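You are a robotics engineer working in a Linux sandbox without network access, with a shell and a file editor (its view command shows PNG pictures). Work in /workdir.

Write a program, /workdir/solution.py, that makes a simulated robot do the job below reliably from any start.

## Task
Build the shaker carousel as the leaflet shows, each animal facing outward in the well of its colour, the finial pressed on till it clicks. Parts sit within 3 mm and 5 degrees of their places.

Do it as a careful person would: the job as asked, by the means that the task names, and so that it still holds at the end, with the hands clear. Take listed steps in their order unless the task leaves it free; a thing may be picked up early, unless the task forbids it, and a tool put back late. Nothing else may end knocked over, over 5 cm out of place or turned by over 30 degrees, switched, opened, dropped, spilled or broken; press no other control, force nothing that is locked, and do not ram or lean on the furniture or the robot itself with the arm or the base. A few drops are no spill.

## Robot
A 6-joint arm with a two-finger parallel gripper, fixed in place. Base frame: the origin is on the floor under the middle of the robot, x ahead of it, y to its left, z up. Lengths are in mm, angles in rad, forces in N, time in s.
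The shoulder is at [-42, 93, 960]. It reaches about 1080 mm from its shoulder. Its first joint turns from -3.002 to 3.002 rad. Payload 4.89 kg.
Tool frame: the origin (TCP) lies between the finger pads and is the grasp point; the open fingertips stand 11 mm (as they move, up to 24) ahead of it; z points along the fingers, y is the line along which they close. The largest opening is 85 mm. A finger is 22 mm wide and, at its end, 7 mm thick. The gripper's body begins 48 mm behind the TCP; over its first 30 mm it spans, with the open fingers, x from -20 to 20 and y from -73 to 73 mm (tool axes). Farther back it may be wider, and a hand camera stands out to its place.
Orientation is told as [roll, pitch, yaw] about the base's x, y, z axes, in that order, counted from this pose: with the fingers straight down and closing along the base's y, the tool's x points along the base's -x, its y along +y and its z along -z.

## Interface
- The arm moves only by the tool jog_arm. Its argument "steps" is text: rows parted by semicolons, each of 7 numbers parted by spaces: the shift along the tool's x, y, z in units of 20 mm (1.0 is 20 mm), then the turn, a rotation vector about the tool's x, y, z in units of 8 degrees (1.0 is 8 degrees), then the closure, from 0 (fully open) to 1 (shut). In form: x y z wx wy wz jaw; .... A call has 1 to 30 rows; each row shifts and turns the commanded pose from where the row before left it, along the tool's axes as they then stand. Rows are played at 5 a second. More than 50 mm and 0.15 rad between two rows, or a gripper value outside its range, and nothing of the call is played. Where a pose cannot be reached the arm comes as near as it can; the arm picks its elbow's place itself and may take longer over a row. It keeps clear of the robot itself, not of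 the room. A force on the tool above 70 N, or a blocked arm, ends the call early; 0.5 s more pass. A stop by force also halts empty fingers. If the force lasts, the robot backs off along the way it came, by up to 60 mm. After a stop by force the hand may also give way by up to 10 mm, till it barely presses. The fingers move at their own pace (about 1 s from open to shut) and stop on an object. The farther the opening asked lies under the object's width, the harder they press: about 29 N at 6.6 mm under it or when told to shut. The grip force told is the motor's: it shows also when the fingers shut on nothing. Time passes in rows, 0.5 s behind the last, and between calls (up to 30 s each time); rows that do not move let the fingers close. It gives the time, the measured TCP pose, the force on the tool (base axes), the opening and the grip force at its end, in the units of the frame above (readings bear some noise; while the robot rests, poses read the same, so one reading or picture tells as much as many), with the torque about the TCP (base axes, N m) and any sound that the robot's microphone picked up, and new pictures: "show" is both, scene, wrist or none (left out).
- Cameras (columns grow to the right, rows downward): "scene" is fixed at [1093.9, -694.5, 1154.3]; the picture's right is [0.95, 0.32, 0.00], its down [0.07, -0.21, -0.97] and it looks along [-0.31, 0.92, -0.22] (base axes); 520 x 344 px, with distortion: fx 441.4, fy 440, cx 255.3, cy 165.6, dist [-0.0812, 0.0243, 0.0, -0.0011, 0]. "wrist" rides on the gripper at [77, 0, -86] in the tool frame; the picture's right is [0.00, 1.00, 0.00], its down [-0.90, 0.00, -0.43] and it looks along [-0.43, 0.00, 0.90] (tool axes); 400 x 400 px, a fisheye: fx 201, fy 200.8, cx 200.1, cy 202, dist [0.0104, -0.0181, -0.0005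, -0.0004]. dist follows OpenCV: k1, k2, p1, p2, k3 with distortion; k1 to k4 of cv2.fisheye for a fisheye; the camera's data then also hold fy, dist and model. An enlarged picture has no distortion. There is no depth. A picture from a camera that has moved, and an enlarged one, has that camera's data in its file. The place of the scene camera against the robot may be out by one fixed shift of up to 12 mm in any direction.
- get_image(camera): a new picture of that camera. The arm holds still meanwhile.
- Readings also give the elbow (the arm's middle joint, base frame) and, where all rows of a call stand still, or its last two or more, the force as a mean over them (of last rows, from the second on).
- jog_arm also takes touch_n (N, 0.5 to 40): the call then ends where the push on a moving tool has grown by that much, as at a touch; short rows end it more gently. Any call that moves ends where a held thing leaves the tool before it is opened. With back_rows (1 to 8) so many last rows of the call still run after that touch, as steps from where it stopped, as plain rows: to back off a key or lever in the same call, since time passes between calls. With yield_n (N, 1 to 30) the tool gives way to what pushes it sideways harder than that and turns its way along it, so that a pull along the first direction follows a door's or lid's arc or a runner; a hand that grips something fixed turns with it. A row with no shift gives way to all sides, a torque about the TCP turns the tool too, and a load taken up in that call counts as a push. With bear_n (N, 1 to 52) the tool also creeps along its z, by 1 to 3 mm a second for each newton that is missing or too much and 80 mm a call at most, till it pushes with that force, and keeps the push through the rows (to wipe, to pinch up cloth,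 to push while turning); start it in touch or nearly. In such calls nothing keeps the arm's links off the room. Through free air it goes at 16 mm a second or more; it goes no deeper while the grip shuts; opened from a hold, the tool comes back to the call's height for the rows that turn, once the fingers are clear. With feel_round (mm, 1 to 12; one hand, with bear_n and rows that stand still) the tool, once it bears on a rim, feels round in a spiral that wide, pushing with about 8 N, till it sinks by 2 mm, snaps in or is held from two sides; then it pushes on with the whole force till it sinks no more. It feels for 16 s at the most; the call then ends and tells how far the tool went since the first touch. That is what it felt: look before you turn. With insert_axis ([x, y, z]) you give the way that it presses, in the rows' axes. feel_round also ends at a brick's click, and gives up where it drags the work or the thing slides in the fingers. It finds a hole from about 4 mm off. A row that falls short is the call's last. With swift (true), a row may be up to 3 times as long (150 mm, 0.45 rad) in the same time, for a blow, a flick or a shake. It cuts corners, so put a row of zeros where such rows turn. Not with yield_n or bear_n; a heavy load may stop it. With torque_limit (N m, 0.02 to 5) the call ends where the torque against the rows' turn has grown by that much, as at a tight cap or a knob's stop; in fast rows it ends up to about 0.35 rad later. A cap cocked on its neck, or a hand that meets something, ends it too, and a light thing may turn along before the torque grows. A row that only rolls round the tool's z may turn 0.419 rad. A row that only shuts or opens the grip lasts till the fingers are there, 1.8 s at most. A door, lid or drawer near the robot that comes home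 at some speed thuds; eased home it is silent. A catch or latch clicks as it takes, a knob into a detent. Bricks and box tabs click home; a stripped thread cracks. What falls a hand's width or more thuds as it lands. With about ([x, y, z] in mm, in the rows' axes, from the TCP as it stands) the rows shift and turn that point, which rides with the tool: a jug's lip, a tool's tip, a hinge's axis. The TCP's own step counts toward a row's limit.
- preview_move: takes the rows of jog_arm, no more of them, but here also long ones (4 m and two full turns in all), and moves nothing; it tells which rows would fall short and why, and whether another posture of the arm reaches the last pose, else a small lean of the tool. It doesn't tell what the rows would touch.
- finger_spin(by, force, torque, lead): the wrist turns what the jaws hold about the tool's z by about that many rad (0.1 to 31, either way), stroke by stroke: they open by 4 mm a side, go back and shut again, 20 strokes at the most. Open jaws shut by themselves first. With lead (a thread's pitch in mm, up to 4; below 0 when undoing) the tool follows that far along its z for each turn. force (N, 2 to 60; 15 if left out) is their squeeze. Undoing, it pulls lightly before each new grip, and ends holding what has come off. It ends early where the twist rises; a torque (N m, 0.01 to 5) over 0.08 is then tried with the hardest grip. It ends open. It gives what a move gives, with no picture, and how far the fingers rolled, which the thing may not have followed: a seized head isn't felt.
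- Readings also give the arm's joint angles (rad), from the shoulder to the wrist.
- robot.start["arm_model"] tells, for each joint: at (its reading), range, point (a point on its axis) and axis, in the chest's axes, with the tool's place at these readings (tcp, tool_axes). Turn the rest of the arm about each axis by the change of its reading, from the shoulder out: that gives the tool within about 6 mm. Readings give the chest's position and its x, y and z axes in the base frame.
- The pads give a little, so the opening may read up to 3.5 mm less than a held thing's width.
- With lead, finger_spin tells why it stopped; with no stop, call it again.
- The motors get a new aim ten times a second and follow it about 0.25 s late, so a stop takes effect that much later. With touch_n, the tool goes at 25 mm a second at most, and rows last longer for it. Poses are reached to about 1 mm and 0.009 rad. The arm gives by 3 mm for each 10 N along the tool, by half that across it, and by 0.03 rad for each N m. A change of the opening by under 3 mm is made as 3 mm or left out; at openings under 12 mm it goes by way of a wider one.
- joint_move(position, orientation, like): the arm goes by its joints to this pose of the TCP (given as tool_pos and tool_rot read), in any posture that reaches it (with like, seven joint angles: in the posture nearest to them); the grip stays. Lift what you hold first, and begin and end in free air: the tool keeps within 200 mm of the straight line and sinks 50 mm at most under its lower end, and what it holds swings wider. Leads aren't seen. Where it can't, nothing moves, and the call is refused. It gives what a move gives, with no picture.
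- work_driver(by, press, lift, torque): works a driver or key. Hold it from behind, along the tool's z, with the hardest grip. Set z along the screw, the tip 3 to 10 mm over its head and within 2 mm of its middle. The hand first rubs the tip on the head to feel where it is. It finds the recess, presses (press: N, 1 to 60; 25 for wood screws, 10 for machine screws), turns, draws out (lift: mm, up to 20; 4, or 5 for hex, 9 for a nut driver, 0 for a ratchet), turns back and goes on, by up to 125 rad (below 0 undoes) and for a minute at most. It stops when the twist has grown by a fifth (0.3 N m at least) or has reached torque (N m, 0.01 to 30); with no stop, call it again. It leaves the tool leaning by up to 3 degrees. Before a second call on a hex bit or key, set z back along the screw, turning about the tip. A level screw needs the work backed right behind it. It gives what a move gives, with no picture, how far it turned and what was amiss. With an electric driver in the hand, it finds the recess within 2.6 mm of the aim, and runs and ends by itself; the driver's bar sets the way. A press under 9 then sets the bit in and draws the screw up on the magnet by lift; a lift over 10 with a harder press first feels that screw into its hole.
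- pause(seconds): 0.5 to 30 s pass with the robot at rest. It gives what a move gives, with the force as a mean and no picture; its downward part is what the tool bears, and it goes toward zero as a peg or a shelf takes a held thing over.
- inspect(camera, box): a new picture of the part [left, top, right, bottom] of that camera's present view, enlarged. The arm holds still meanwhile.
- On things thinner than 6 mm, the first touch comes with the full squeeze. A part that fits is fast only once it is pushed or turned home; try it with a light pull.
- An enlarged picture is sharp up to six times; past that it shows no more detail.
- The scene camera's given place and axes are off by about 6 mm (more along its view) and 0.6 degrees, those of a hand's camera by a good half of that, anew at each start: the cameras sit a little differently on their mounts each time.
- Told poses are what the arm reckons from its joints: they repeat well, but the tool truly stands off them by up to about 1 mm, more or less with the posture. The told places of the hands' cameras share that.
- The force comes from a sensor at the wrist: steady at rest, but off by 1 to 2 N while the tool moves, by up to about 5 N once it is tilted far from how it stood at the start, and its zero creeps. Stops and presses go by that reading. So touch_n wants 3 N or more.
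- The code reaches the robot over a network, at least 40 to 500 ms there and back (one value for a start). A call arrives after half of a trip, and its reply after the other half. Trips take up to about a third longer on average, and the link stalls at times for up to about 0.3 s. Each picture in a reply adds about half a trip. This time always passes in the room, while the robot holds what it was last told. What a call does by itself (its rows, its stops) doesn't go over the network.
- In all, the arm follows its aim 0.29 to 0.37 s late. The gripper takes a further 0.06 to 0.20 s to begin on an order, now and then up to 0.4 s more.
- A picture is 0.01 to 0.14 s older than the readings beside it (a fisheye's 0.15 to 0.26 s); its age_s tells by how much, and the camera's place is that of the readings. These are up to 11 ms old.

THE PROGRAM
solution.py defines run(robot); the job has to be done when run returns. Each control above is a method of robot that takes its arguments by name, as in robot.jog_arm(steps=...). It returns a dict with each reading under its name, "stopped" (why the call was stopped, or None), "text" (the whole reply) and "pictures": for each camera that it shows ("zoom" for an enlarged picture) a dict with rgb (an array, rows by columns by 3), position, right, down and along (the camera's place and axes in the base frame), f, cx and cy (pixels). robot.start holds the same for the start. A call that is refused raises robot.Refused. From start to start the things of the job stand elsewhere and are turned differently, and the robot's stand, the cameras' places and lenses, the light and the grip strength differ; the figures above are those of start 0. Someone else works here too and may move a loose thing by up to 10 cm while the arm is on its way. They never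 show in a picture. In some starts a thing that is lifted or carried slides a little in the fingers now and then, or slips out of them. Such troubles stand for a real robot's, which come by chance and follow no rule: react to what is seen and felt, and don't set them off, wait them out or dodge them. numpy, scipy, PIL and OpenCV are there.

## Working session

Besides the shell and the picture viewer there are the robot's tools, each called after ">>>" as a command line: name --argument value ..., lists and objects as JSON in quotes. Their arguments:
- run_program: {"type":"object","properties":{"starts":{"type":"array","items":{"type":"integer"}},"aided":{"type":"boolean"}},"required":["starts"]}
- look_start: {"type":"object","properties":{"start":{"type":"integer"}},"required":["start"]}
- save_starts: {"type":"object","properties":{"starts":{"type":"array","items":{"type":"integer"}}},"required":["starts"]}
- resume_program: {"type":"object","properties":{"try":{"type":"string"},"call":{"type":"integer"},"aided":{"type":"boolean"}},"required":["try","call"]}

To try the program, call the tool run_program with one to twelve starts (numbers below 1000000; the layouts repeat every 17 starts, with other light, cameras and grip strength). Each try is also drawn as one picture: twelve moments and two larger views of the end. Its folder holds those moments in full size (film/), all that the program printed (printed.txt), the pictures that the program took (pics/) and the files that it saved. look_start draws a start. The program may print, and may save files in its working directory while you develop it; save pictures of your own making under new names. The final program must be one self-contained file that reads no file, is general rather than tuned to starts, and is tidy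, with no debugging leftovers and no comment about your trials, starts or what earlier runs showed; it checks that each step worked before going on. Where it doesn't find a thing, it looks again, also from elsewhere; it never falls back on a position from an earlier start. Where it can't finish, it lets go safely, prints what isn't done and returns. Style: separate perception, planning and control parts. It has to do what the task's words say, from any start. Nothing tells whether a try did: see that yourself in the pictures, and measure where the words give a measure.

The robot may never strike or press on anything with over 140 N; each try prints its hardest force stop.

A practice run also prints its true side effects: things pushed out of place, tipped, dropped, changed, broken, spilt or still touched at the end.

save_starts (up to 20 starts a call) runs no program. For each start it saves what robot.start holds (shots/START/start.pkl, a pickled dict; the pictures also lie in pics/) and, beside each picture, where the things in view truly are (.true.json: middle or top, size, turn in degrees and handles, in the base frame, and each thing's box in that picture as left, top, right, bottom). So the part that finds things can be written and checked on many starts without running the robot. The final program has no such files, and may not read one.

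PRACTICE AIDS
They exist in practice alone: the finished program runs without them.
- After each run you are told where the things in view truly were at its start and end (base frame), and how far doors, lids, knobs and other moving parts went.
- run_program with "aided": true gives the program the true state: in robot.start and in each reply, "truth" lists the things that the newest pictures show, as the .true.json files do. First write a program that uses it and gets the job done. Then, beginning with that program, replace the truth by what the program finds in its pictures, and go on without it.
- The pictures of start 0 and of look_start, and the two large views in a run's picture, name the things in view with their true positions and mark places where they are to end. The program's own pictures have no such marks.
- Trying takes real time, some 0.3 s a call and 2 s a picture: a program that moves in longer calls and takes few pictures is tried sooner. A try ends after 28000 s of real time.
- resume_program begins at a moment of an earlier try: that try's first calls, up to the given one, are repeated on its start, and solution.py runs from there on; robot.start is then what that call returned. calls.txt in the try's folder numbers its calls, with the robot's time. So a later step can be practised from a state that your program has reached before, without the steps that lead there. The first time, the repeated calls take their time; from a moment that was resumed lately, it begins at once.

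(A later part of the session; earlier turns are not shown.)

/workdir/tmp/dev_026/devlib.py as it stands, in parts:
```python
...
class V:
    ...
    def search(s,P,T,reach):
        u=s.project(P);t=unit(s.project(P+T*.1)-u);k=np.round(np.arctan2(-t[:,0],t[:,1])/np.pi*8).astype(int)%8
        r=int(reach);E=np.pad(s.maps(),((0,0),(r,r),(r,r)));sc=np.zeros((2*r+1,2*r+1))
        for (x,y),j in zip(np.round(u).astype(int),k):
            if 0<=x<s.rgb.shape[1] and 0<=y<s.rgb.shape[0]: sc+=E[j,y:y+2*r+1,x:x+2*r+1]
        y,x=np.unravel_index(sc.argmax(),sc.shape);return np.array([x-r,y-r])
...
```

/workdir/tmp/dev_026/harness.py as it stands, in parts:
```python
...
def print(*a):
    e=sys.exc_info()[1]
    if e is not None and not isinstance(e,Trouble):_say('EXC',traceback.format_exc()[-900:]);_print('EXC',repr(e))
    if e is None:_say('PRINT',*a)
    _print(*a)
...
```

>>> run_program --starts '[201,202,203,204,205,206,207,208,209,210,211,212]' --aided true

```text
start 201: the program ran to its end; ended at 1071 s after 459 calls; force stops 0; side effects: none; picture: runs/026_start201/film.png
truly, at the start (base frame, mm): carousel foot middle [471.0, 492.0, 778.0], turned 97.0 degrees; brass bearing middle [98.0, 796.0, 745.0], turned 24.0 degrees; large tray middle [291.0, 892.0, 754.0], turned -44.0 degrees; hen shaker middle [672.0, 610.0, 771.0], turned -108.0 degrees; pig shaker middle [873.0, 271.0, 761.0], turned 141.0 degrees; fox shaker middle [759.0, 188.0, 778.0], turned -93.0 degrees; rabbit shaker middle [555.0, 245.0, 776.0], turned 161.0 degrees; bear shaker middle [860.0, 150.0, 775.0], turned -21.0 degrees; owl shaker middle [714.0, 330.0, 774.0], turned 94.0 degrees; cat shaker middle [798.0, 116.0, 778.0], turned -117.0 degrees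; thick column middle [295.0, 651.0, 796.0], turned 46.0 degrees; small tray middle [785.0, 452.0, 754.0], turned -50.0 degrees; hen shaker middle [580.0, 353.0, 771.0], turned -137.0 degrees; owl shaker middle [643.0, 401.0, 774.0], turned 90.0 degrees; dog shaker middle [644.0, 274.0, 778.0], turned 94.0 degrees; bear shaker middle [697.0, 235.0, 775.0], turned 28.0 degrees
truly, at the end (base frame, mm): carousel foot middle [471.0, 492.0, 778.0], turned 97.0 degrees; large tray middle [471.0, 492.0, 784.0], turned -68.0 degrees; hen shaker middle [392.0, 460.0, 807.0], turned -68.0 degrees; pig shaker middle [448.0, 411.0, 797.0], turned -17.0 degrees; fox shaker middle [520.0, 423.0, 814.0], turned 35.0 degrees; rabbit shaker middle [556.0, 487.0, 812.0], turned 85.0 degrees; bear shaker middle [529.0, 555.0, 811.0], turned 138.0 degrees; owl shaker middle [458.0, 575.0, 810.0], turned -170.0 degrees; cat shaker middle [397.0, 534.0, 814.0], turned -119.0 degrees; thick column middle [471.0, 492.0, 854.0], turned 23.0 degrees; small tray middle [471.0, 492.0, 878.0], turned -68.0 degrees; hen shaker middle [422.0, 473.0, 901.0], turned -68.0 degrees; owl shaker middle [492.0, 443.0, 904.0], turned 22.0 degrees; dog shaker middle [520.0, 512.0, 908.0], turned 112.0 degrees; bear shaker middle [452.0, 543.0, 905.0], turned -158.0 degrees; thin column middle [471.0, 492.0, 946.0], turned -66.0 degrees
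The carousel is built and the finial has clicked.

start 202: the program ran to its end; ended at 1814 s after 881 calls; force stops 0; side effects: merry finial on the floor; picture: runs/026_start202/film.png
truly, at the start (base frame, mm): carousel foot middle [540.0, 640.0, 778.0], turned -40.0 degrees; brass bearing middle [352.0, 608.0, 745.0], turned -172.0 degrees; large tray middle [365.0, 904.0, 754.0], turned -122.0 degrees; hen shaker middle [758.0, 180.0, 771.0], turned -139.0 degrees; pig shaker middle [541.0, 422.0, 761.0], turned 153.0 degrees; fox shaker middle [839.0, 277.0, 778.0], turned 36.0 degrees; rabbit shaker middle [686.0, 447.0, 776.0], turned 100.0 degrees; bear shaker middle [942.0, 303.0, 775.0], turned 136.0 degrees; owl shaker middle [725.0, 253.0, 774.0], turned -61.0 degrees; cat shaker middle [635.0, 265.0, 778.0], turned -138.0 degrees; thick column middle [321.0, 685.0, 796.0], turned 55.0 degrees; small tray middle [781.0, 612.0, 754.0], turned -45.0 degrees; hen shaker middle [669.0, 329.0, 771.0], turned 44.0 degrees; owl shaker middle [629.0, 408.0, 774.0], turned -37.0 degrees; dog shaker middle [582.0, 483.0, 778.0], turned -41.0 degrees; bear shaker middle [694.0, 737.0, 775.0], turned 8.0 degrees
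truly, at the end (base frame, mm): carousel foot middle [540.0, 640.0, 778.0], turned -40.0 degrees; large tray middle [540.0, 639.0, 784.0], turned -134.0 degrees; hen shaker middle [479.0, 698.0, 807.0], turned -134.0 degrees; pig shaker middle [456.0, 628.0, 797.0], turned -82.0 degrees; fox shaker middle [496.0, 567.0, 814.0], turned -31.0 degrees; rabbit shaker middle [570.0, 560.0, 812.0], turned 22.0 degrees; bear shaker middle [620.0, 613.0, 811.0], turned 74.0 degrees; owl shaker middle [613.0, 686.0, 810.0], turned 123.0 degrees; cat shaker middle [549.0, 724.0, 814.0], turned 173.0 degrees; thick column middle [540.0, 640.0, 854.0], turned 36.0 degrees; small tray middle [540.0, 640.0, 878.0], turned -132.0 degrees; hen shaker middle [501.0, 674.0, 901.0], turned -132.0 degrees; owl shaker middle [504.0, 599.0, 904.0], turned -43.0 degrees; dog shaker middle [578.0, 605.0, 908.0], turned 48.0 degrees; bear shaker middle [575.0, 679.0, 905.0], turned 137.0 degrees; thin column middle [540.0, 640.0, 946.0], turned -49.0 degrees
Setback: the finial has slipped out of the fingers.
Setback: the finial is not to be seen.
Setback: the finial is not to be seen.
Setback: the finial is not to be seen.
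Setback: the finial is not to be seen.
Setback: the finial is not to be seen.
Setback: the finial is not to be seen.
Setback: the finial is not to be seen.
Setback: the finial is not to be seen.
Not done: the finial.

start 203: the program ran to its end; ended at 955 s after 466 calls; force stops 0; side effects: none; picture: runs/026_start203/film.png
truly, at the start (base frame, mm): carousel foot middle [566.0, 404.0, 778.0], turned -48.0 degrees; brass bearing middle [434.0, 486.0, 745.0], turned -97.0 degrees; large tray middle [511.0, 684.0, 754.0], turned -41.0 degrees; hen shaker middle [443.0, 317.0, 771.0], turned 180.0 degrees; pig shaker middle [896.0, 19.0, 761.0], turned 162.0 degrees; fox shaker middle [812.0, 87.0, 778.0], turned 50.0 degrees; rabbit shaker middle [755.0, 227.0, 776.0], turned -25.0 degrees; bear shaker middle [867.0, 124.0, 775.0], turned 47.0 degrees; owl shaker middle [692.0, 583.0, 774.0], turned -180.0 degrees; cat shaker middle [650.0, 169.0, 778.0], turned 169.0 degrees; thick column middle [356.0, 432.0, 796.0], turned 115.0 degrees; small tray middle [845.0, 383.0, 754.0], turned -40.0 degrees; hen shaker middle [754.0, 36.0, 771.0], turned 37.0 degrees; owl shaker middle [584.0, 219.0, 774.0], turned 107.0 degrees; dog shaker middle [689.0, 314.0, 778.0], turned 142.0 degrees; bear shaker middle [752.0, 142.0, 775.0], turned -36.0 degrees
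truly, at the end (base frame, mm): carousel foot middle [566.0, 404.0, 778.0], turned -48.0 degrees; large tray middle [566.0, 404.0, 784.0], turned -69.0 degrees; hen shaker middle [487.0, 372.0, 807.0], turned -68.0 degrees; pig shaker middle [541.0, 322.0, 797.0], turned -17.0 degrees; fox shaker middle [615.0, 334.0, 814.0], turned 34.0 degrees; rabbit shaker middle [651.0, 398.0, 812.0], turned 83.0 degrees; bear shaker middle [625.0, 466.0, 811.0], turned 137.0 degrees; owl shaker middle [554.0, 489.0, 810.0], turned -172.0 degrees; cat shaker middle [493.0, 445.0, 814.0], turned -120.0 degrees; thick column middle [567.0, 404.0, 854.0], turned 89.0 degrees; small tray middle [567.0, 404.0, 878.0], turned -69.0 degrees; hen shaker middle [517.0, 384.0, 901.0], turned -68.0 degrees; owl shaker middle [585.0, 355.0, 904.0], turned 22.0 degrees; dog shaker middle [615.0, 422.0, 908.0], turned 110.0 degrees; bear shaker middle [547.0, 454.0, 905.0], turned -159.0 degrees; thin column middle [566.0, 404.0, 946.0], turned -63.0 degrees
The carousel is built and the finial has clicked.

start 204: the program ran to its end; ended at 1088 s after 569 calls; force stops 0; side effects: none; picture: runs/026_start204/film.png
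truly, at the start (base frame, mm): carousel foot middle [563.0, 637.0, 778.0], turned 134.0 degrees; brass bearing middle [353.0, 660.0, 745.0], turned -72.0 degrees; large tray middle [435.0, 831.0, 754.0], turned -45.0 degrees; hen shaker middle [651.0, 393.0, 771.0], turned -58.0 degrees; pig shaker middle [783.0, 450.0, 761.0], turned 55.0 degrees; fox shaker middle [769.0, 321.0, 778.0], turned 100.0 degrees; rabbit shaker middle [835.0, 207.0, 776.0], turned -57.0 degrees; bear shaker middle [650.0, 300.0, 775.0], turned 111.0 degrees; owl shaker middle [821.0, 366.0, 774.0], turned 113.0 degrees; cat shaker middle [485.0, 451.0, 778.0], turned -20.0 degrees; thick column middle [161.0, 805.0, 796.0], turned -113.0 degrees; small tray middle [842.0, 612.0, 754.0], turned -40.0 degrees; hen shaker middle [878.0, 411.0, 771.0], turned 88.0 degrees; owl shaker middle [746.0, 185.0, 774.0], turned 101.0 degrees; dog shaker middle [718.0, 281.0, 778.0], turned -52.0 degrees; bear shaker middle [823.0, 117.0, 775.0], turned 165.0 degrees
truly, at the end (base frame, mm): carousel foot middle [563.0, 637.0, 778.0], turned 134.0 degrees; large tray middle [563.0, 637.0, 784.0], turned -66.0 degrees; hen shaker middle [485.0, 602.0, 807.0], turned -66.0 degrees; pig shaker middle [542.0, 553.0, 797.0], turned -14.0 degrees; fox shaker middle [615.0, 569.0, 814.0], turned 38.0 degrees; bear shaker middle [618.0, 701.0, 811.0], turned 140.0 degrees; owl shaker middle [546.0, 720.0, 810.0], turned -169.0 degrees; cat shaker middle [488.0, 675.0, 814.0], turned -118.0 degrees; thick column middle [563.0, 636.0, 854.0], turned -151.0 degrees; small tray middle [563.0, 636.0, 878.0], turned -65.0 degrees; hen shaker middle [516.0, 613.0, 901.0], turned -65.0 degrees; owl shaker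 middle [586.0, 589.0, 904.0], turned 26.0 degrees; dog shaker middle [611.0, 658.0, 908.0], turned 115.0 degrees; bear shaker middle [541.0, 684.0, 905.0], turned -155.0 degrees; thin column middle [563.0, 636.0, 946.0], turned -71.0 degrees; striped roof middle [564.0, 636.0, 973.0], turned -111.0 degrees
Setback: the blue rabbit is no longer where it was.
Setback: the black cat has slid down in the fingers.
Setting it down as it is: the black cat has slid down in the fingers.
Setback: the thick column has slipped out of the fingers.
The carousel is built and the finial has clicked.

start 205: the program ran to its end; ended at 1062 s after 462 calls; force stops 0; side effects: none; picture: runs/026_start205/film.png
truly, at the start (base frame, mm): carousel foot middle [570.0, 594.0, 778.0], turned -45.0 degrees; brass bearing middle [489.0, 466.0, 745.0], turned -50.0 degrees; large tray middle [408.0, 884.0, 754.0], turned 97.0 degrees; hen shaker middle [853.0, 309.0, 771.0], turned -98.0 degrees; pig shaker middle [712.0, 421.0, 761.0], turned 59.0 degrees; fox shaker middle [895.0, 181.0, 778.0], turned -163.0 degrees; rabbit shaker middle [683.0, 320.0, 776.0], turned 95.0 degrees; bear shaker middle [740.0, 242.0, 775.0], turned -116.0 degrees; owl shaker middle [651.0, 484.0, 774.0], turned 134.0 degrees; cat shaker middle [604.0, 361.0, 778.0], turned 63.0 degrees; thick column middle [340.0, 652.0, 796.0], turned -92.0 degrees; small tray middle [831.0, 571.0, 754.0], turned -52.0 degrees; hen shaker middle [831.0, 211.0, 771.0], turned 18.0 degrees; owl shaker middle [802.0, 417.0, 774.0], turned 138.0 degrees; dog shaker middle [643.0, 259.0, 778.0], turned 96.0 degrees; bear shaker middle [756.0, 338.0, 775.0], turned 124.0 degrees
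truly, at the end (base frame, mm): carousel foot middle [570.0, 593.0, 778.0], turned -45.0 degrees; large tray middle [570.0, 593.0, 784.0], turned 66.0 degrees; hen shaker middle [648.0, 559.0, 807.0], turned 66.0 degrees; pig shaker middle [645.0, 632.0, 797.0], turned 118.0 degrees; fox shaker middle [586.0, 676.0, 814.0], turned 169.0 degrees; rabbit shaker middle [515.0, 657.0, 812.0], turned -139.0 degrees; bear shaker middle [485.0, 590.0, 811.0], turned -88.0 degrees; owl shaker middle [519.0, 524.0, 810.0], turned -36.0 degrees; cat shaker middle [591.0, 511.0, 814.0], turned 15.0 degrees; thick column middle [570.0, 593.0, 854.0], turned -116.0 degrees; small tray middle [570.0, 593.0, 878.0], turned 66.0 degrees; hen shaker middle [618.0, 571.0, 901.0], turned 67.0 degrees; owl shaker middle [591.0, 642.0, 904.0], turned 156.0 degrees; dog shaker middle [523.0, 615.0, 908.0], turned -115.0 degrees; bear shaker middle [548.0, 544.0, 905.0], turned -24.0 degrees; thin column middle [570.0, 593.0, 946.0], turned -48.0 degrees
The carousel is built and the finial has clicked.

start 206: the program ran to its end; ended at 1586 s after 744 calls; force stops 0; side effects: merry green owl broken; picture: runs/026_start206/film.png
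truly, at the start (base frame, mm): carousel foot middle [505.0, 554.0, 778.0], turned -51.0 degrees; brass bearing middle [303.0, 664.0, 745.0], turned 160.0 degrees; large tray middle [394.0, 806.0, 754.0], turned -46.0 degrees; hen shaker middle [542.0, 273.0, 771.0], turned -128.0 degrees; pig shaker middle [636.0, 273.0, 761.0], turned -9.0 degrees; fox shaker middle [750.0, 374.0, 778.0], turned 51.0 degrees; rabbit shaker middle [611.0, 353.0, 776.0], turned 132.0 degrees; bear shaker middle [648.0, 467.0, 775.0], turned 68.0 degrees; owl shaker middle [421.0, 432.0, 774.0], turned -158.0 degrees; cat shaker middle [764.0, 159.0, 778.0], turned -134.0 degrees; thick column middle [278.0, 578.0, 796.0], turned -89.0 degrees; small tray middle [781.0, 541.0, 754.0], turned -45.0 degrees; hen shaker middle [886.0, 163.0, 771.0], turned 94.0 degrees; owl shaker middle [712.0, 304.0, 774.0], turned 100.0 degrees; dog shaker middle [821.0, 267.0, 778.0], turned -37.0 degrees; bear shaker middle [721.0, 431.0, 775.0], turned 54.0 degrees
truly, at the end (base frame, mm): carousel foot middle [505.0, 554.0, 778.0], turned -51.0 degrees; large tray middle [505.0, 554.0, 784.0], turned -71.0 degrees; hen shaker middle [425.0, 527.0, 807.0], turned -71.0 degrees; pig shaker middle [636.0, 273.0, 761.0], turned -9.0 degrees; fox shaker middle [750.0, 374.0, 778.0], turned 51.0 degrees; rabbit shaker middle [589.0, 544.0, 812.0], turned 83.0 degrees; bear shaker middle [648.0, 467.0, 775.0], turned 68.0 degrees; cat shaker middle [764.0, 159.0, 778.0], turned -134.0 degrees; thick column middle [278.0, 578.0, 796.0], turned -89.0 degrees; small tray middle [781.0, 541.0, 754.0], turned -45.0 degrees; hen shaker middle [886.0, 163.0, 771.0], turned 94.0 degrees; owl shaker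 middle [712.0, 304.0, 774.0], turned 100.0 degrees; dog shaker middle [821.0, 267.0, 778.0], turned -37.0 degrees; bear shaker middle [721.0, 431.0, 775.0], turned 54.0 degrees; thin column middle [230.0, 727.0, 794.0], turned -68.0 degrees; striped roof middle [1044.0, 393.0, 757.0], turned 129.0 degrees
Setback: the green owl has slipped out of the fingers.
Setback: the green owl is not to be seen.
Setback: the green owl is not to be seen.
Setback: the green owl is not to be seen.
Setback: the green owl is not to be seen.
Setback: the green owl is not to be seen.
Setback: the green owl is not to be seen.
Setback: the green owl is not to be seen.
Setback: the green owl is not to be seen.
Setback: the green owl is not to be seen.
Not done: the green owl, the pink pig, the brown bear, the black cat, the orange fox, the thick column, the small tray, the yellow hen, the red dog, the purple owl, the teal bear, the thin column, the canopy, the finial.

start 207: the program ran to its end; ended at 1025 s after 480 calls; force stops 0; side effects: none; picture: runs/026_start207/film.png
truly, at the start (base frame, mm): carousel foot middle [364.0, 619.0, 778.0], turned -52.0 degrees; brass bearing middle [443.0, 814.0, 745.0], turned 57.0 degrees; large tray middle [249.0, 862.0, 754.0], turned -51.0 degrees; hen shaker middle [439.0, 381.0, 771.0], turned 111.0 degrees; pig shaker middle [787.0, 403.0, 761.0], turned -153.0 degrees; fox shaker middle [644.0, 259.0, 778.0], turned 116.0 degrees; rabbit shaker middle [261.0, 510.0, 776.0], turned -24.0 degrees; bear shaker middle [371.0, 418.0, 775.0], turned -156.0 degrees; owl shaker middle [468.0, 494.0, 774.0], turned 34.0 degrees; cat shaker middle [589.0, 461.0, 778.0], turned -81.0 degrees; thick column middle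 [-21.0, 903.0, 796.0], turned -42.0 degrees; small tray middle [653.0, 586.0, 754.0], turned -50.0 degrees; hen shaker middle [627.0, 159.0, 771.0], turned -124.0 degrees; owl shaker middle [517.0, 411.0, 774.0], turned 18.0 degrees; dog shaker middle [769.0, 310.0, 778.0], turned -10.0 degrees; bear shaker middle [565.0, 207.0, 775.0], turned -39.0 degrees
truly, at the end (base frame, mm): carousel foot middle [364.0, 619.0, 778.0], turned -52.0 degrees; large tray middle [364.0, 619.0, 784.0], turned -69.0 degrees; hen shaker middle [285.0, 588.0, 807.0], turned -69.0 degrees; pig shaker middle [338.0, 538.0, 797.0], turned -18.0 degrees; fox shaker middle [411.0, 548.0, 814.0], turned 35.0 degrees; rabbit shaker middle [448.0, 612.0, 812.0], turned 82.0 degrees; bear shaker middle [422.0, 681.0, 811.0], turned 136.0 degrees; owl shaker middle [351.0, 704.0, 810.0], turned -172.0 degrees; cat shaker middle [291.0, 661.0, 814.0], turned -122.0 degrees; thick column middle [364.0, 619.0, 854.0], turned -66.0 degrees; small tray middle [364.0, 619.0, 878.0], turned -70.0 degrees; hen shaker middle [314.0, 600.0, 901.0], turned -69.0 degrees; owl shaker middle [383.0, 569.0, 904.0], turned 21.0 degrees; dog shaker middle [412.0, 637.0, 908.0], turned 110.0 degrees; bear shaker middle [344.0, 670.0, 905.0], turned -159.0 degrees; thin column middle [364.0, 619.0, 946.0], turned -35.0 degrees
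Setback: the fingers did not close on the yellow hen.
The carousel is built and the finial has clicked.

start 208: the program ran to its end; ended at 1033 s after 447 calls; force stops 0; side effects: none; picture: runs/026_start208/film.png
truly, at the start (base frame, mm): carousel foot middle [415.0, 566.0, 778.0], turned 178.0 degrees; brass bearing middle [28.0, 890.0, 745.0], turned 22.0 degrees; large tray middle [322.0, 920.0, 754.0], turned 43.0 degrees; hen shaker middle [555.0, 460.0, 771.0], turned 142.0 degrees; pig shaker middle [797.0, 340.0, 761.0], turned -79.0 degrees; fox shaker middle [822.0, 427.0, 778.0], turned -51.0 degrees; rabbit shaker middle [532.0, 729.0, 776.0], turned -30.0 degrees; bear shaker middle [712.0, 393.0, 775.0], turned 78.0 degrees; owl shaker middle [621.0, 370.0, 774.0], turned -139.0 degrees; cat shaker middle [615.0, 503.0, 778.0], turned 40.0 degrees; thick column middle [251.0, 718.0, 796.0], turned 154.0 degrees; small tray middle [733.0, 614.0, 754.0], turned -51.0 degrees; hen shaker middle [680.0, 309.0, 771.0], turned -121.0 degrees; owl shaker middle [491.0, 844.0, 774.0], turned -15.0 degrees; dog shaker middle [603.0, 266.0, 778.0], turned 2.0 degrees; bear shaker middle [581.0, 664.0, 775.0], turned 98.0 degrees
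truly, at the end (base frame, mm): carousel foot middle [415.0, 566.0, 778.0], turned 178.0 degrees; large tray middle [415.0, 566.0, 784.0], turned 22.0 degrees; hen shaker middle [446.0, 487.0, 807.0], turned 22.0 degrees; pig shaker middle [497.0, 542.0, 797.0], turned 74.0 degrees; fox shaker middle [485.0, 615.0, 814.0], turned 125.0 degrees; rabbit shaker middle [421.0, 650.0, 812.0], turned 177.0 degrees; bear shaker middle [353.0, 624.0, 811.0], turned -133.0 degrees; owl shaker middle [331.0, 553.0, 810.0], turned -81.0 degrees; cat shaker middle [374.0, 493.0, 814.0], turned -30.0 degrees; thick column middle [415.0, 566.0, 854.0], turned 130.0 degrees; small tray middle [415.0, 566.0, 878.0], turned 22.0 degrees; hen shaker middle [436.0, 517.0, 901.0], turned 22.0 degrees; owl shaker middle [465.0, 586.0, 904.0], turned 112.0 degrees; dog shaker middle [396.0, 614.0, 908.0], turned -159.0 degrees; bear shaker middle [366.0, 547.0, 905.0], turned -68.0 degrees; thin column middle [415.0, 567.0, 946.0], turned -55.0 degrees
The carousel is built and the finial has clicked.

start 209: the program ran to its end; ended at 954 s after 466 calls; force stops 0; side effects: none; picture: runs/026_start209/film.png
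truly, at the start (base frame, mm): carousel foot middle [456.0, 607.0, 778.0], turned -45.0 degrees; brass bearing middle [246.0, 590.0, 745.0], turned -91.0 degrees; large tray middle [363.0, 903.0, 754.0], turned -113.0 degrees; hen shaker middle [317.0, 513.0, 771.0], turned 84.0 degrees; pig shaker middle [765.0, 455.0, 761.0], turned 42.0 degrees; fox shaker middle [651.0, 343.0, 778.0], turned 8.0 degrees; rabbit shaker middle [865.0, 419.0, 776.0], turned -3.0 degrees; bear shaker middle [836.0, 257.0, 775.0], turned -90.0 degrees; owl shaker middle [714.0, 168.0, 774.0], turned -25.0 degrees; cat shaker middle [536.0, 384.0, 778.0], turned -64.0 degrees; thick column middle [329.0, 676.0, 796.0], turned 168.0 degrees; small tray middle [690.0, 636.0, 754.0], turned -44.0 degrees; hen shaker middle [639.0, 502.0, 771.0], turned 121.0 degrees; owl shaker middle [712.0, 415.0, 774.0], turned -150.0 degrees; dog shaker middle [687.0, 281.0, 778.0], turned -53.0 degrees; bear shaker middle [512.0, 465.0, 775.0], turned -71.0 degrees
truly, at the end (base frame, mm): carousel foot middle [456.0, 607.0, 778.0], turned -45.0 degrees; large tray middle [456.0, 607.0, 784.0], turned -136.0 degrees; hen shaker middle [398.0, 667.0, 807.0], turned -136.0 degrees; pig shaker middle [370.0, 599.0, 797.0], turned -84.0 degrees; fox shaker middle [410.0, 536.0, 814.0], turned -33.0 degrees; rabbit shaker middle [483.0, 527.0, 812.0], turned 18.0 degrees; bear shaker middle [536.0, 577.0, 811.0], turned 70.0 degrees; owl shaker middle [530.0, 651.0, 810.0], turned 122.0 degrees; cat shaker middle [467.0, 691.0, 814.0], turned 172.0 degrees; thick column middle [456.0, 607.0, 854.0], turned 167.0 degrees; small tray middle [456.0, 607.0, 878.0], turned -136.0 degrees; hen shaker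 middle [419.0, 644.0, 901.0], turned -136.0 degrees; owl shaker middle [417.0, 570.0, 904.0], turned -45.0 degrees; dog shaker middle [493.0, 569.0, 908.0], turned 45.0 degrees; bear shaker middle [493.0, 644.0, 905.0], turned 134.0 degrees; thin column middle [455.0, 607.0, 946.0], turned -88.0 degrees
The carousel is built and the finial has clicked.

start 210: the program ran to its end; ended at 1039 s after 514 calls; force stops 0; side effects: none; picture: runs/026_start210/film.png
truly, at the start (base frame, mm): carousel foot middle [517.0, 624.0, 778.0], turned -47.0 degrees; brass bearing middle [294.0, 664.0, 745.0], turned -130.0 degrees; large tray middle [392.0, 891.0, 754.0], turned 52.0 degrees; hen shaker middle [450.0, 474.0, 771.0], turned 67.0 degrees; pig shaker middle [758.0, 368.0, 761.0], turned -40.0 degrees; fox shaker middle [546.0, 320.0, 778.0], turned 114.0 degrees; rabbit shaker middle [576.0, 408.0, 776.0], turned -28.0 degrees; bear shaker middle [792.0, 194.0, 775.0], turned 160.0 degrees; owl shaker middle [734.0, 265.0, 774.0], turned 25.0 degrees; cat shaker middle [869.0, 325.0, 778.0], turned -124.0 degrees; thick column middle [108.0, 877.0, 796.0], turned 151.0 degrees; small tray middle [752.0, 537.0, 754.0], turned -45.0 degrees; hen shaker middle [668.0, 335.0, 771.0], turned 133.0 degrees; owl shaker middle [622.0, 791.0, 774.0], turned -34.0 degrees; dog shaker middle [687.0, 433.0, 778.0], turned 133.0 degrees; bear shaker middle [797.0, 308.0, 775.0], turned -102.0 degrees
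truly, at the end (base frame, mm): carousel foot middle [517.0, 624.0, 778.0], turned -46.0 degrees; large tray middle [517.0, 624.0, 784.0], turned 45.0 degrees; hen shaker middle [577.0, 564.0, 807.0], turned 45.0 degrees; pig shaker middle [602.0, 634.0, 797.0], turned 97.0 degrees; fox shaker middle [561.0, 696.0, 814.0], turned 149.0 degrees; rabbit shaker middle [489.0, 703.0, 812.0], turned -163.0 degrees; bear shaker middle [437.0, 653.0, 811.0], turned -109.0 degrees; owl shaker middle [444.0, 579.0, 810.0], turned -58.0 degrees; cat shaker middle [508.0, 540.0, 814.0], turned -7.0 degrees; thick column middle [517.0, 624.0, 854.0], turned 105.0 degrees; small tray middle [516.0, 625.0, 878.0], turned 45.0 degrees; hen shaker middle [554.0, 587.0, 901.0], turned 46.0 degrees; owl shaker middle [553.0, 662.0, 904.0], turned 135.0 degrees; dog shaker middle [480.0, 661.0, 908.0], turned -135.0 degrees; bear shaker middle [479.0, 586.0, 905.0], turned -45.0 degrees; thin column middle [517.0, 625.0, 946.0], turned -99.0 degrees
Setback: the teal bear is no longer where it was.
The carousel is built and the finial has clicked.

start 211: the program ran to its end; ended at 1007 s after 454 calls; force stops 0; side effects: none; picture: runs/026_start211/film.png
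truly, at the start (base frame, mm): carousel foot middle [601.0, 101.0, 778.0], turned 71.0 degrees; brass bearing middle [854.0, 204.0, 745.0], turned -132.0 degrees; large tray middle [831.0, 377.0, 754.0], turned 177.0 degrees; hen shaker middle [653.0, -239.0, 771.0], turned 129.0 degrees; pig shaker middle [891.0, -123.0, 761.0], turned -97.0 degrees; fox shaker middle [656.0, -317.0, 778.0], turned 63.0 degrees; rabbit shaker middle [496.0, -63.0, 776.0], turned -26.0 degrees; bear shaker middle [500.0, -361.0, 775.0], turned 83.0 degrees; owl shaker middle [598.0, -70.0, 774.0], turned -11.0 degrees; cat shaker middle [544.0, -168.0, 778.0], turned -130.0 degrees; thick column middle [568.0, 489.0, 796.0], turned -133.0 degrees; small tray middle [853.0, 14.0, 754.0], turned 104.0 degrees; hen shaker middle [556.0, -272.0, 771.0], turned 100.0 degrees; owl shaker middle [763.0, -135.0, 774.0], turned 104.0 degrees; dog shaker middle [479.0, -127.0, 778.0], turned -2.0 degrees; bear shaker middle [855.0, -190.0, 775.0], turned 130.0 degrees
truly, at the end (base frame, mm): carousel foot middle [601.0, 101.0, 778.0], turned 71.0 degrees; large tray middle [601.0, 101.0, 784.0], turned 157.0 degrees; hen shaker middle [634.0, 179.0, 807.0], turned 158.0 degrees; pig shaker middle [560.0, 176.0, 797.0], turned -155.0 degrees; fox shaker middle [518.0, 116.0, 814.0], turned -100.0 degrees; rabbit shaker middle [538.0, 45.0, 812.0], turned -50.0 degrees; bear shaker middle [605.0, 16.0, 811.0], turned 3.0 degrees; owl shaker middle [671.0, 50.0, 810.0], turned 54.0 degrees; cat shaker middle [683.0, 124.0, 814.0], turned 105.0 degrees; thick column middle [601.0, 101.0, 854.0], turned -177.0 degrees; small tray middle [601.0, 101.0, 878.0], turned 157.0 degrees; hen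 shaker middle [622.0, 149.0, 901.0], turned 157.0 degrees; owl shaker middle [552.0, 122.0, 904.0], turned -113.0 degrees; dog shaker middle [581.0, 53.0, 908.0], turned -23.0 degrees; bear shaker middle [650.0, 80.0, 905.0], turned 68.0 degrees; thin column middle [602.0, 101.0, 946.0], turned -121.0 degrees
The carousel is built and the finial has clicked.

start 212: the program ran to its end; ended at 1431 s after 738 calls; force stops 0; side effects: none; picture: runs/026_start212/film.png
truly, at the start (base frame, mm): carousel foot middle [451.0, 520.0, 778.0], turned -27.0 degrees; brass bearing middle [112.0, 857.0, 745.0], turned -27.0 degrees; large tray middle [356.0, 843.0, 754.0], turned -50.0 degrees; hen shaker middle [591.0, 225.0, 771.0], turned 75.0 degrees; pig shaker middle [867.0, 138.0, 761.0], turned 83.0 degrees; fox shaker middle [729.0, 186.0, 778.0], turned -1.0 degrees; rabbit shaker middle [795.0, 329.0, 776.0], turned 133.0 degrees; bear shaker middle [606.0, 383.0, 775.0], turned -31.0 degrees; owl shaker middle [551.0, 346.0, 774.0], turned -152.0 degrees; cat shaker middle [663.0, 437.0, 778.0], turned 71.0 degrees; thick column middle [225.0, 645.0, 796.0], turned -158.0 degrees; small tray middle [748.0, 550.0, 754.0], turned -35.0 degrees; hen shaker middle [718.0, 279.0, 771.0], turned 151.0 degrees; owl shaker middle [699.0, 359.0, 774.0], turned 95.0 degrees; dog shaker middle [812.0, 220.0, 778.0], turned 135.0 degrees; bear shaker middle [545.0, 682.0, 775.0], turned 2.0 degrees
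truly, at the end (base frame, mm): carousel foot middle [450.0, 521.0, 778.0], turned -27.0 degrees; large tray middle [450.0, 521.0, 784.0], turned -66.0 degrees; hen shaker middle [373.0, 487.0, 807.0], turned -66.0 degrees; pig shaker middle [429.0, 439.0, 797.0], turned -16.0 degrees; fox shaker middle [501.0, 454.0, 814.0], turned 37.0 degrees; bear shaker middle [506.0, 586.0, 811.0], turned 140.0 degrees; owl shaker middle [434.0, 605.0, 810.0], turned -168.0 degrees; cat shaker middle [376.0, 560.0, 814.0], turned -123.0 degrees; thick column middle [450.0, 521.0, 854.0], turned -179.0 degrees; small tray middle [450.0, 521.0, 878.0], turned -67.0 degrees; hen shaker middle [402.0, 499.0, 901.0], turned -67.0 degrees; owl shaker middle [472.0, 472.0, 904.0], turned 23.0 degrees; dog shaker middle [498.0, 542.0, 908.0], turned 112.0 degrees; bear shaker middle [429.0, 571.0, 905.0], turned -157.0 degrees; thin column middle [450.0, 521.0, 946.0], turned -60.0 degrees; striped roof middle [450.0, 521.0, 973.0], turned 113.0 degrees
Setback: the bearing has slipped out of the fingers.
Setback: the blue rabbit does not sit right.
Setback: the black cat has slipped out of the fingers.
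Setback: the finial has slipped out of the fingers.
The carousel is built and the finial has clicked.
```

```bash
cd /workdir; dev/sm 026; for r in 202 206 204 212; do echo; echo == $r; grep -B4 "TROUBLE.*slipped" runs/026_start$r/log.txt | grep -v "track_load" | cut -c1-230; done
```

```text
026_start201: 459 DONE;
026_start202: 444 finial slipped;521 finial is not to be seen;571 finial is not to be seen;621 finial is not to be seen;671 finial is not to be seen;721 finial is not to be seen;771 finial is not to be seen;821 finial is not to be seen;879 finial is not to be seen;881 PRINT Not done: the finial.;
026_start203: 466 DONE;
026_start204: 132 blue rabbit is no longer where it was;233 black cat has slid down in the fingers;235 black cat has slid down in the fingers;306 thick column slipped;569 DONE;
026_start205: 462 DONE;
026_start206: 160 green owl slipped;253 green owl is not to be seen;314 green owl is not to be seen;375 green owl is not to be seen;435 green owl is not to be seen;497 green owl is not to be seen;557 green owl is not to be seen;621 green owl is not to be seen;681 green owl is not to be seen;742 green owl is not to be seen;744 PRINT Not done: the green owl, the pink pig, the brown bear, the b;
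026_start207: 287 fingers did not close on the yellow hen;480 DONE;
026_start208: 447 DONE;
026_start209: 466 DONE;
026_start210: 356 teal bear is no longer where it was;514 DONE;
026_start211: 454 DONE;
026_start212: 88 bearing slipped;238 blue rabbit does not sit right;346 black cat slipped;625 finial slipped;738 DONE;

== 202
[442 p119   71s] picture measure_load:finial
[443 p119   72s] jog_arm 24  [312.0, 744.9, 996.8] F [-0.4, 0.0, -0.2] w 0.0 heard: thud | stopped in row 13: the held thing left the tool (meas)
[444 p119   72s] jog_arm 2  [312.1, 744.9, 996.6] F [-0.2, 0.3, -0.1] w 0.0 heard: thud, thud
[444 p119   72s] TROUBLE the finial has slipped out of the fingers

== 206
[159 p55   30s] jog_arm 19  [429.1, 452.1, 908.8] F [0.4, 0.6, -0.2] w 0.0 heard: crash, thud | stopped in row 6: the held thing left the tool (meas)
[160 p55   30s] jog_arm 2  [429.1, 451.9, 908.8] F [0.0, 0.5, 0.5] w 0.0 
[160 p55   30s] TROUBLE the green owl has slipped out of the fingers

== 204
[304 p97   51s] picture measure_load:thick column
[305 p97   51s] jog_arm 29  [376.5, 747.6, 958.7] F [-0.7, 0.1, 0.1] w 0.0 heard: thud | stopped in row 16: the held thing left the tool (meas)
[306 p97   51s] jog_arm 2  [376.8, 747.5, 958.7] F [-0.7, 0.0, 0.7] w 0.0 
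[306 p97   51s] TROUBLE the thick column has slipped out of the fingers

== 212
[ 86 p39   22s] picture measure_load:bearing
[ 87 p39   22s] jog_arm 28  [112.5, 857.0, 877.7] F [0.0, -0.1, -0.2] w 0.0 stopped in row 4: the held thing left the tool (meas)
[ 88 p39   22s] jog_arm 2  [112.5, 856.9, 877.6] F [-0.3, 0.0, 0.8] w 0.0 
[ 88 p39   22s] TROUBLE the bearing has slipped out of the fingers
--
[345 p122   66s] jog_arm 30  [636.0, 456.1, 906.7] F [0.1, 0.5, 0.4] w 0.0 stopped in row 8: the held thing left the tool (meas)
[346 p122   66s] jog_arm 2  [636.1, 456.0, 906.7] F [-0.1, 0.5, 0.2] w 0.0 
[346 p122   66s] TROUBLE the black cat has slipped out of the fingers
--
[623 p204  110s] picture measure_load:finial
[624 p204  111s] jog_arm 27  [321.1, 623.5, 996.1] F [0.5, 0.4, 0.2] w 0.0 heard: thud, thud | stopped in row 14: the held thing left the tool (meas)
[625 p204  111s] jog_arm 2  [320.9, 623.7, 996.0] F [0.5, 0.1, 0.1] w 0.0 
[625 p204  111s] TROUBLE the finial has slipped out of the fingers
```

View /workdir/runs/026_start206/film.png

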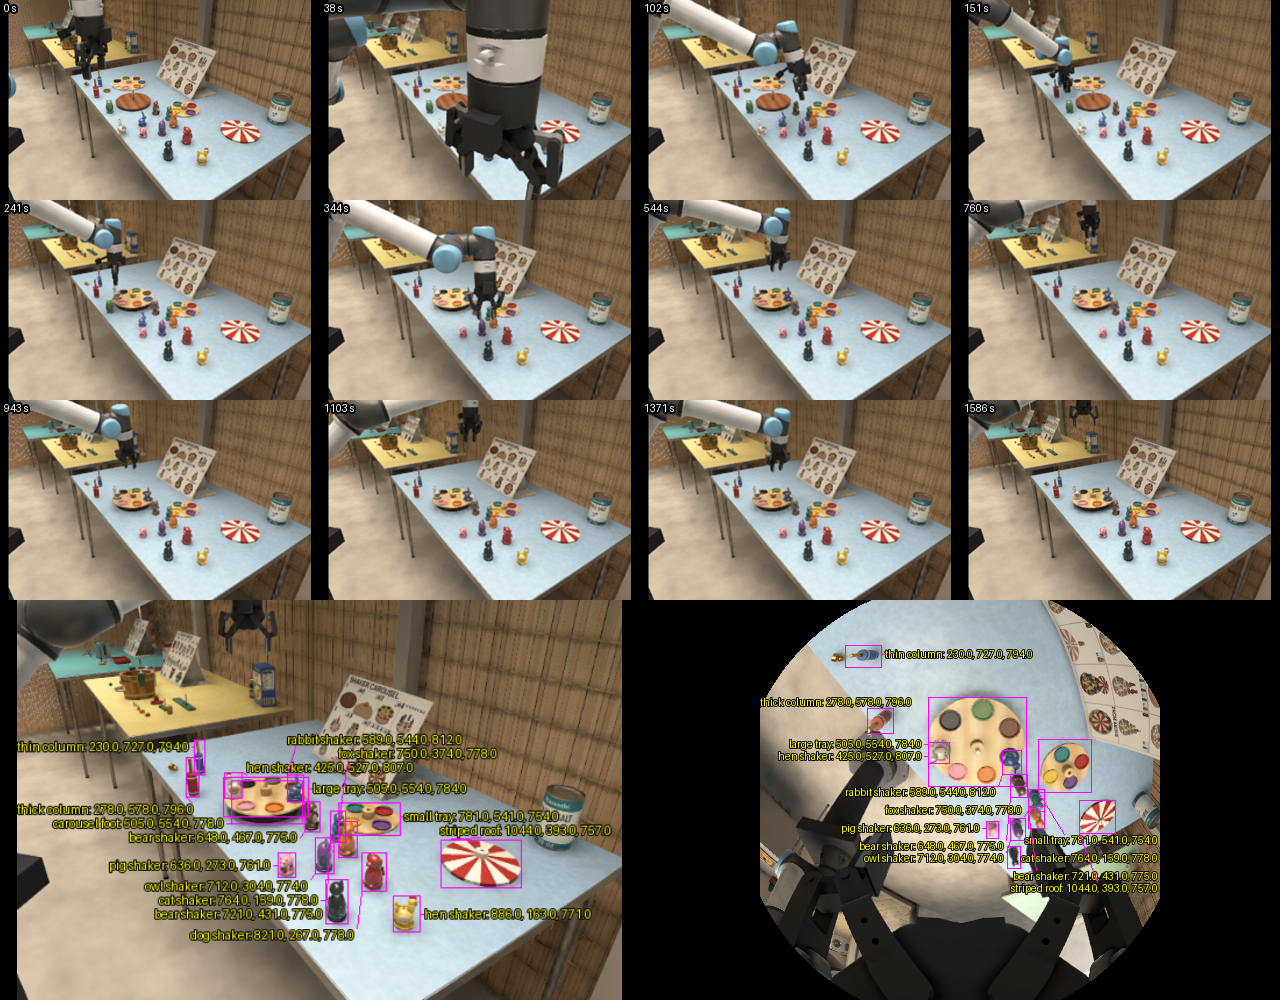

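```bash
cd /workdir; python3 - <<'E'
import glob,re,os
n=0
for f in sorted(glob.glob('runs/0[12]*/log.txt')):
    L=open(f).read().split('\n');run=os.path.basename(os.path.dirname(f));n+=1
    for i,l in enumerate(L):
        m=re.search(r'TROUBLE the (.*) has slipped',l)
        if not m:continue
        forced=any('DROP' in x for x in L[i-3:i]);part=m.group(1)
        pos=re.search(r'\[([-\d., ]+)\] F',L[i-1]);heard=' '.join(re.findall(r'heard: ([a-z, ]+)',' '.join(L[i-2:i])))
        ok=any(f'CHECK {part} True' in x for x in L[i:]);lost=sum(f'{part} is not to be seen' in x for x in L[i:]);stuck=sum('cannot be taken' in x for x in L[i:])
        print(run,'forced' if forced else 'NATURAL',part,'z',pos and round(float(pos.group(1).split(',')[2])-740),heard,'|','ok' if ok else f'FAIL lost{lost} stuck{stuck}')
print(n)
E
```

```text
020_start35 NATURAL bearing z 155 thud  | FAIL lost0 stuck0
021_start45 forced bearing z 154 thud  | FAIL lost0 stuck0
021_start46 forced bearing z 154 thud  | ok
021_start46 forced blue rabbit z 163 thud  | FAIL lost9 stuck0
021_start47 forced bearing z 156 thud  | ok
021_start47 forced blue rabbit z 165 thud  | ok
021_start47 forced brown bear z 173  | ok
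021_start47 forced thick column z 200 thud  | FAIL lost0 stuck9
021_start48 forced bearing z 176 thud  | FAIL lost0 stuck0
022_start35 NATURAL finial z 216 thud  | FAIL lost0 stuck0
022_start43 NATURAL red dog z 168  | ok
024_start35 forced thick column z 200  | ok
024_start35 forced small tray z 202 thud  | ok
024_start35 forced purple owl z 267 thud, thud  | FAIL lost0 stuck9
024_start38 forced thick column z 199 thud  | ok
024_start38 forced small tray z 191 thud  | ok
024_start38 forced purple owl z 231 thud  | ok
024_start40 NATURAL bearing z 154  | ok
024_start40 forced thick column z 200  | ok
024_start40 forced small tray z 195 thud  | ok
024_start40 forced purple owl z 228 thud  | FAIL lost5 stuck0
024_start42 forced thick column z 220 thud  | ok
024_start42 forced small tray z 192 thud  | ok
024_start42 forced purple owl z 208 thud  | ok
024_start44 forced thick column z 219 thud  | FAIL lost0 stuck0
024_start47 forced thick column z 200  | FAIL lost0 stuck0
025_start41 forced pink pig z 170 thud  | FAIL lost6 stuck0
025_start43 NATURAL bearing z 112  | ok
025_start43 forced white hen z 165  | ok
025_start43 forced red dog z 226 thud  | ok
025_start43 forced finial z 471 thud, thud  | ok
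025_start45 forced bearing z 154 thud  | ok
025_start45 forced small tray z 245  | ok
025_start45 forced thin column z 298 thud  | ok
025_start46 forced white hen z 165 thud  | FAIL lost0 stuck9
025_start47 forced bearing z 157 thud  | ok
025_start47 forced black cat z 168 thud  | ok
025_start47 forced small tray z 223 thud  | ok
025_start48 forced brown bear z 173 thud  | ok
025_start48 forced small tray z 254  | FAIL lost9 stuck0
026_start202 NATURAL finial z 257 thud  thud, thud | FAIL lost8 stuck0
026_start204 NATURAL thick column z 219 thud  | ok
026_start206 NATURAL green owl z 169 crash, thud  | FAIL lost9 stuck0
026_start212 NATURAL bearing z 138  | ok
026_start212 NATURAL black cat z 167  | ok
026_start212 NATURAL finial z 256 thud, thud  | ok
62
```

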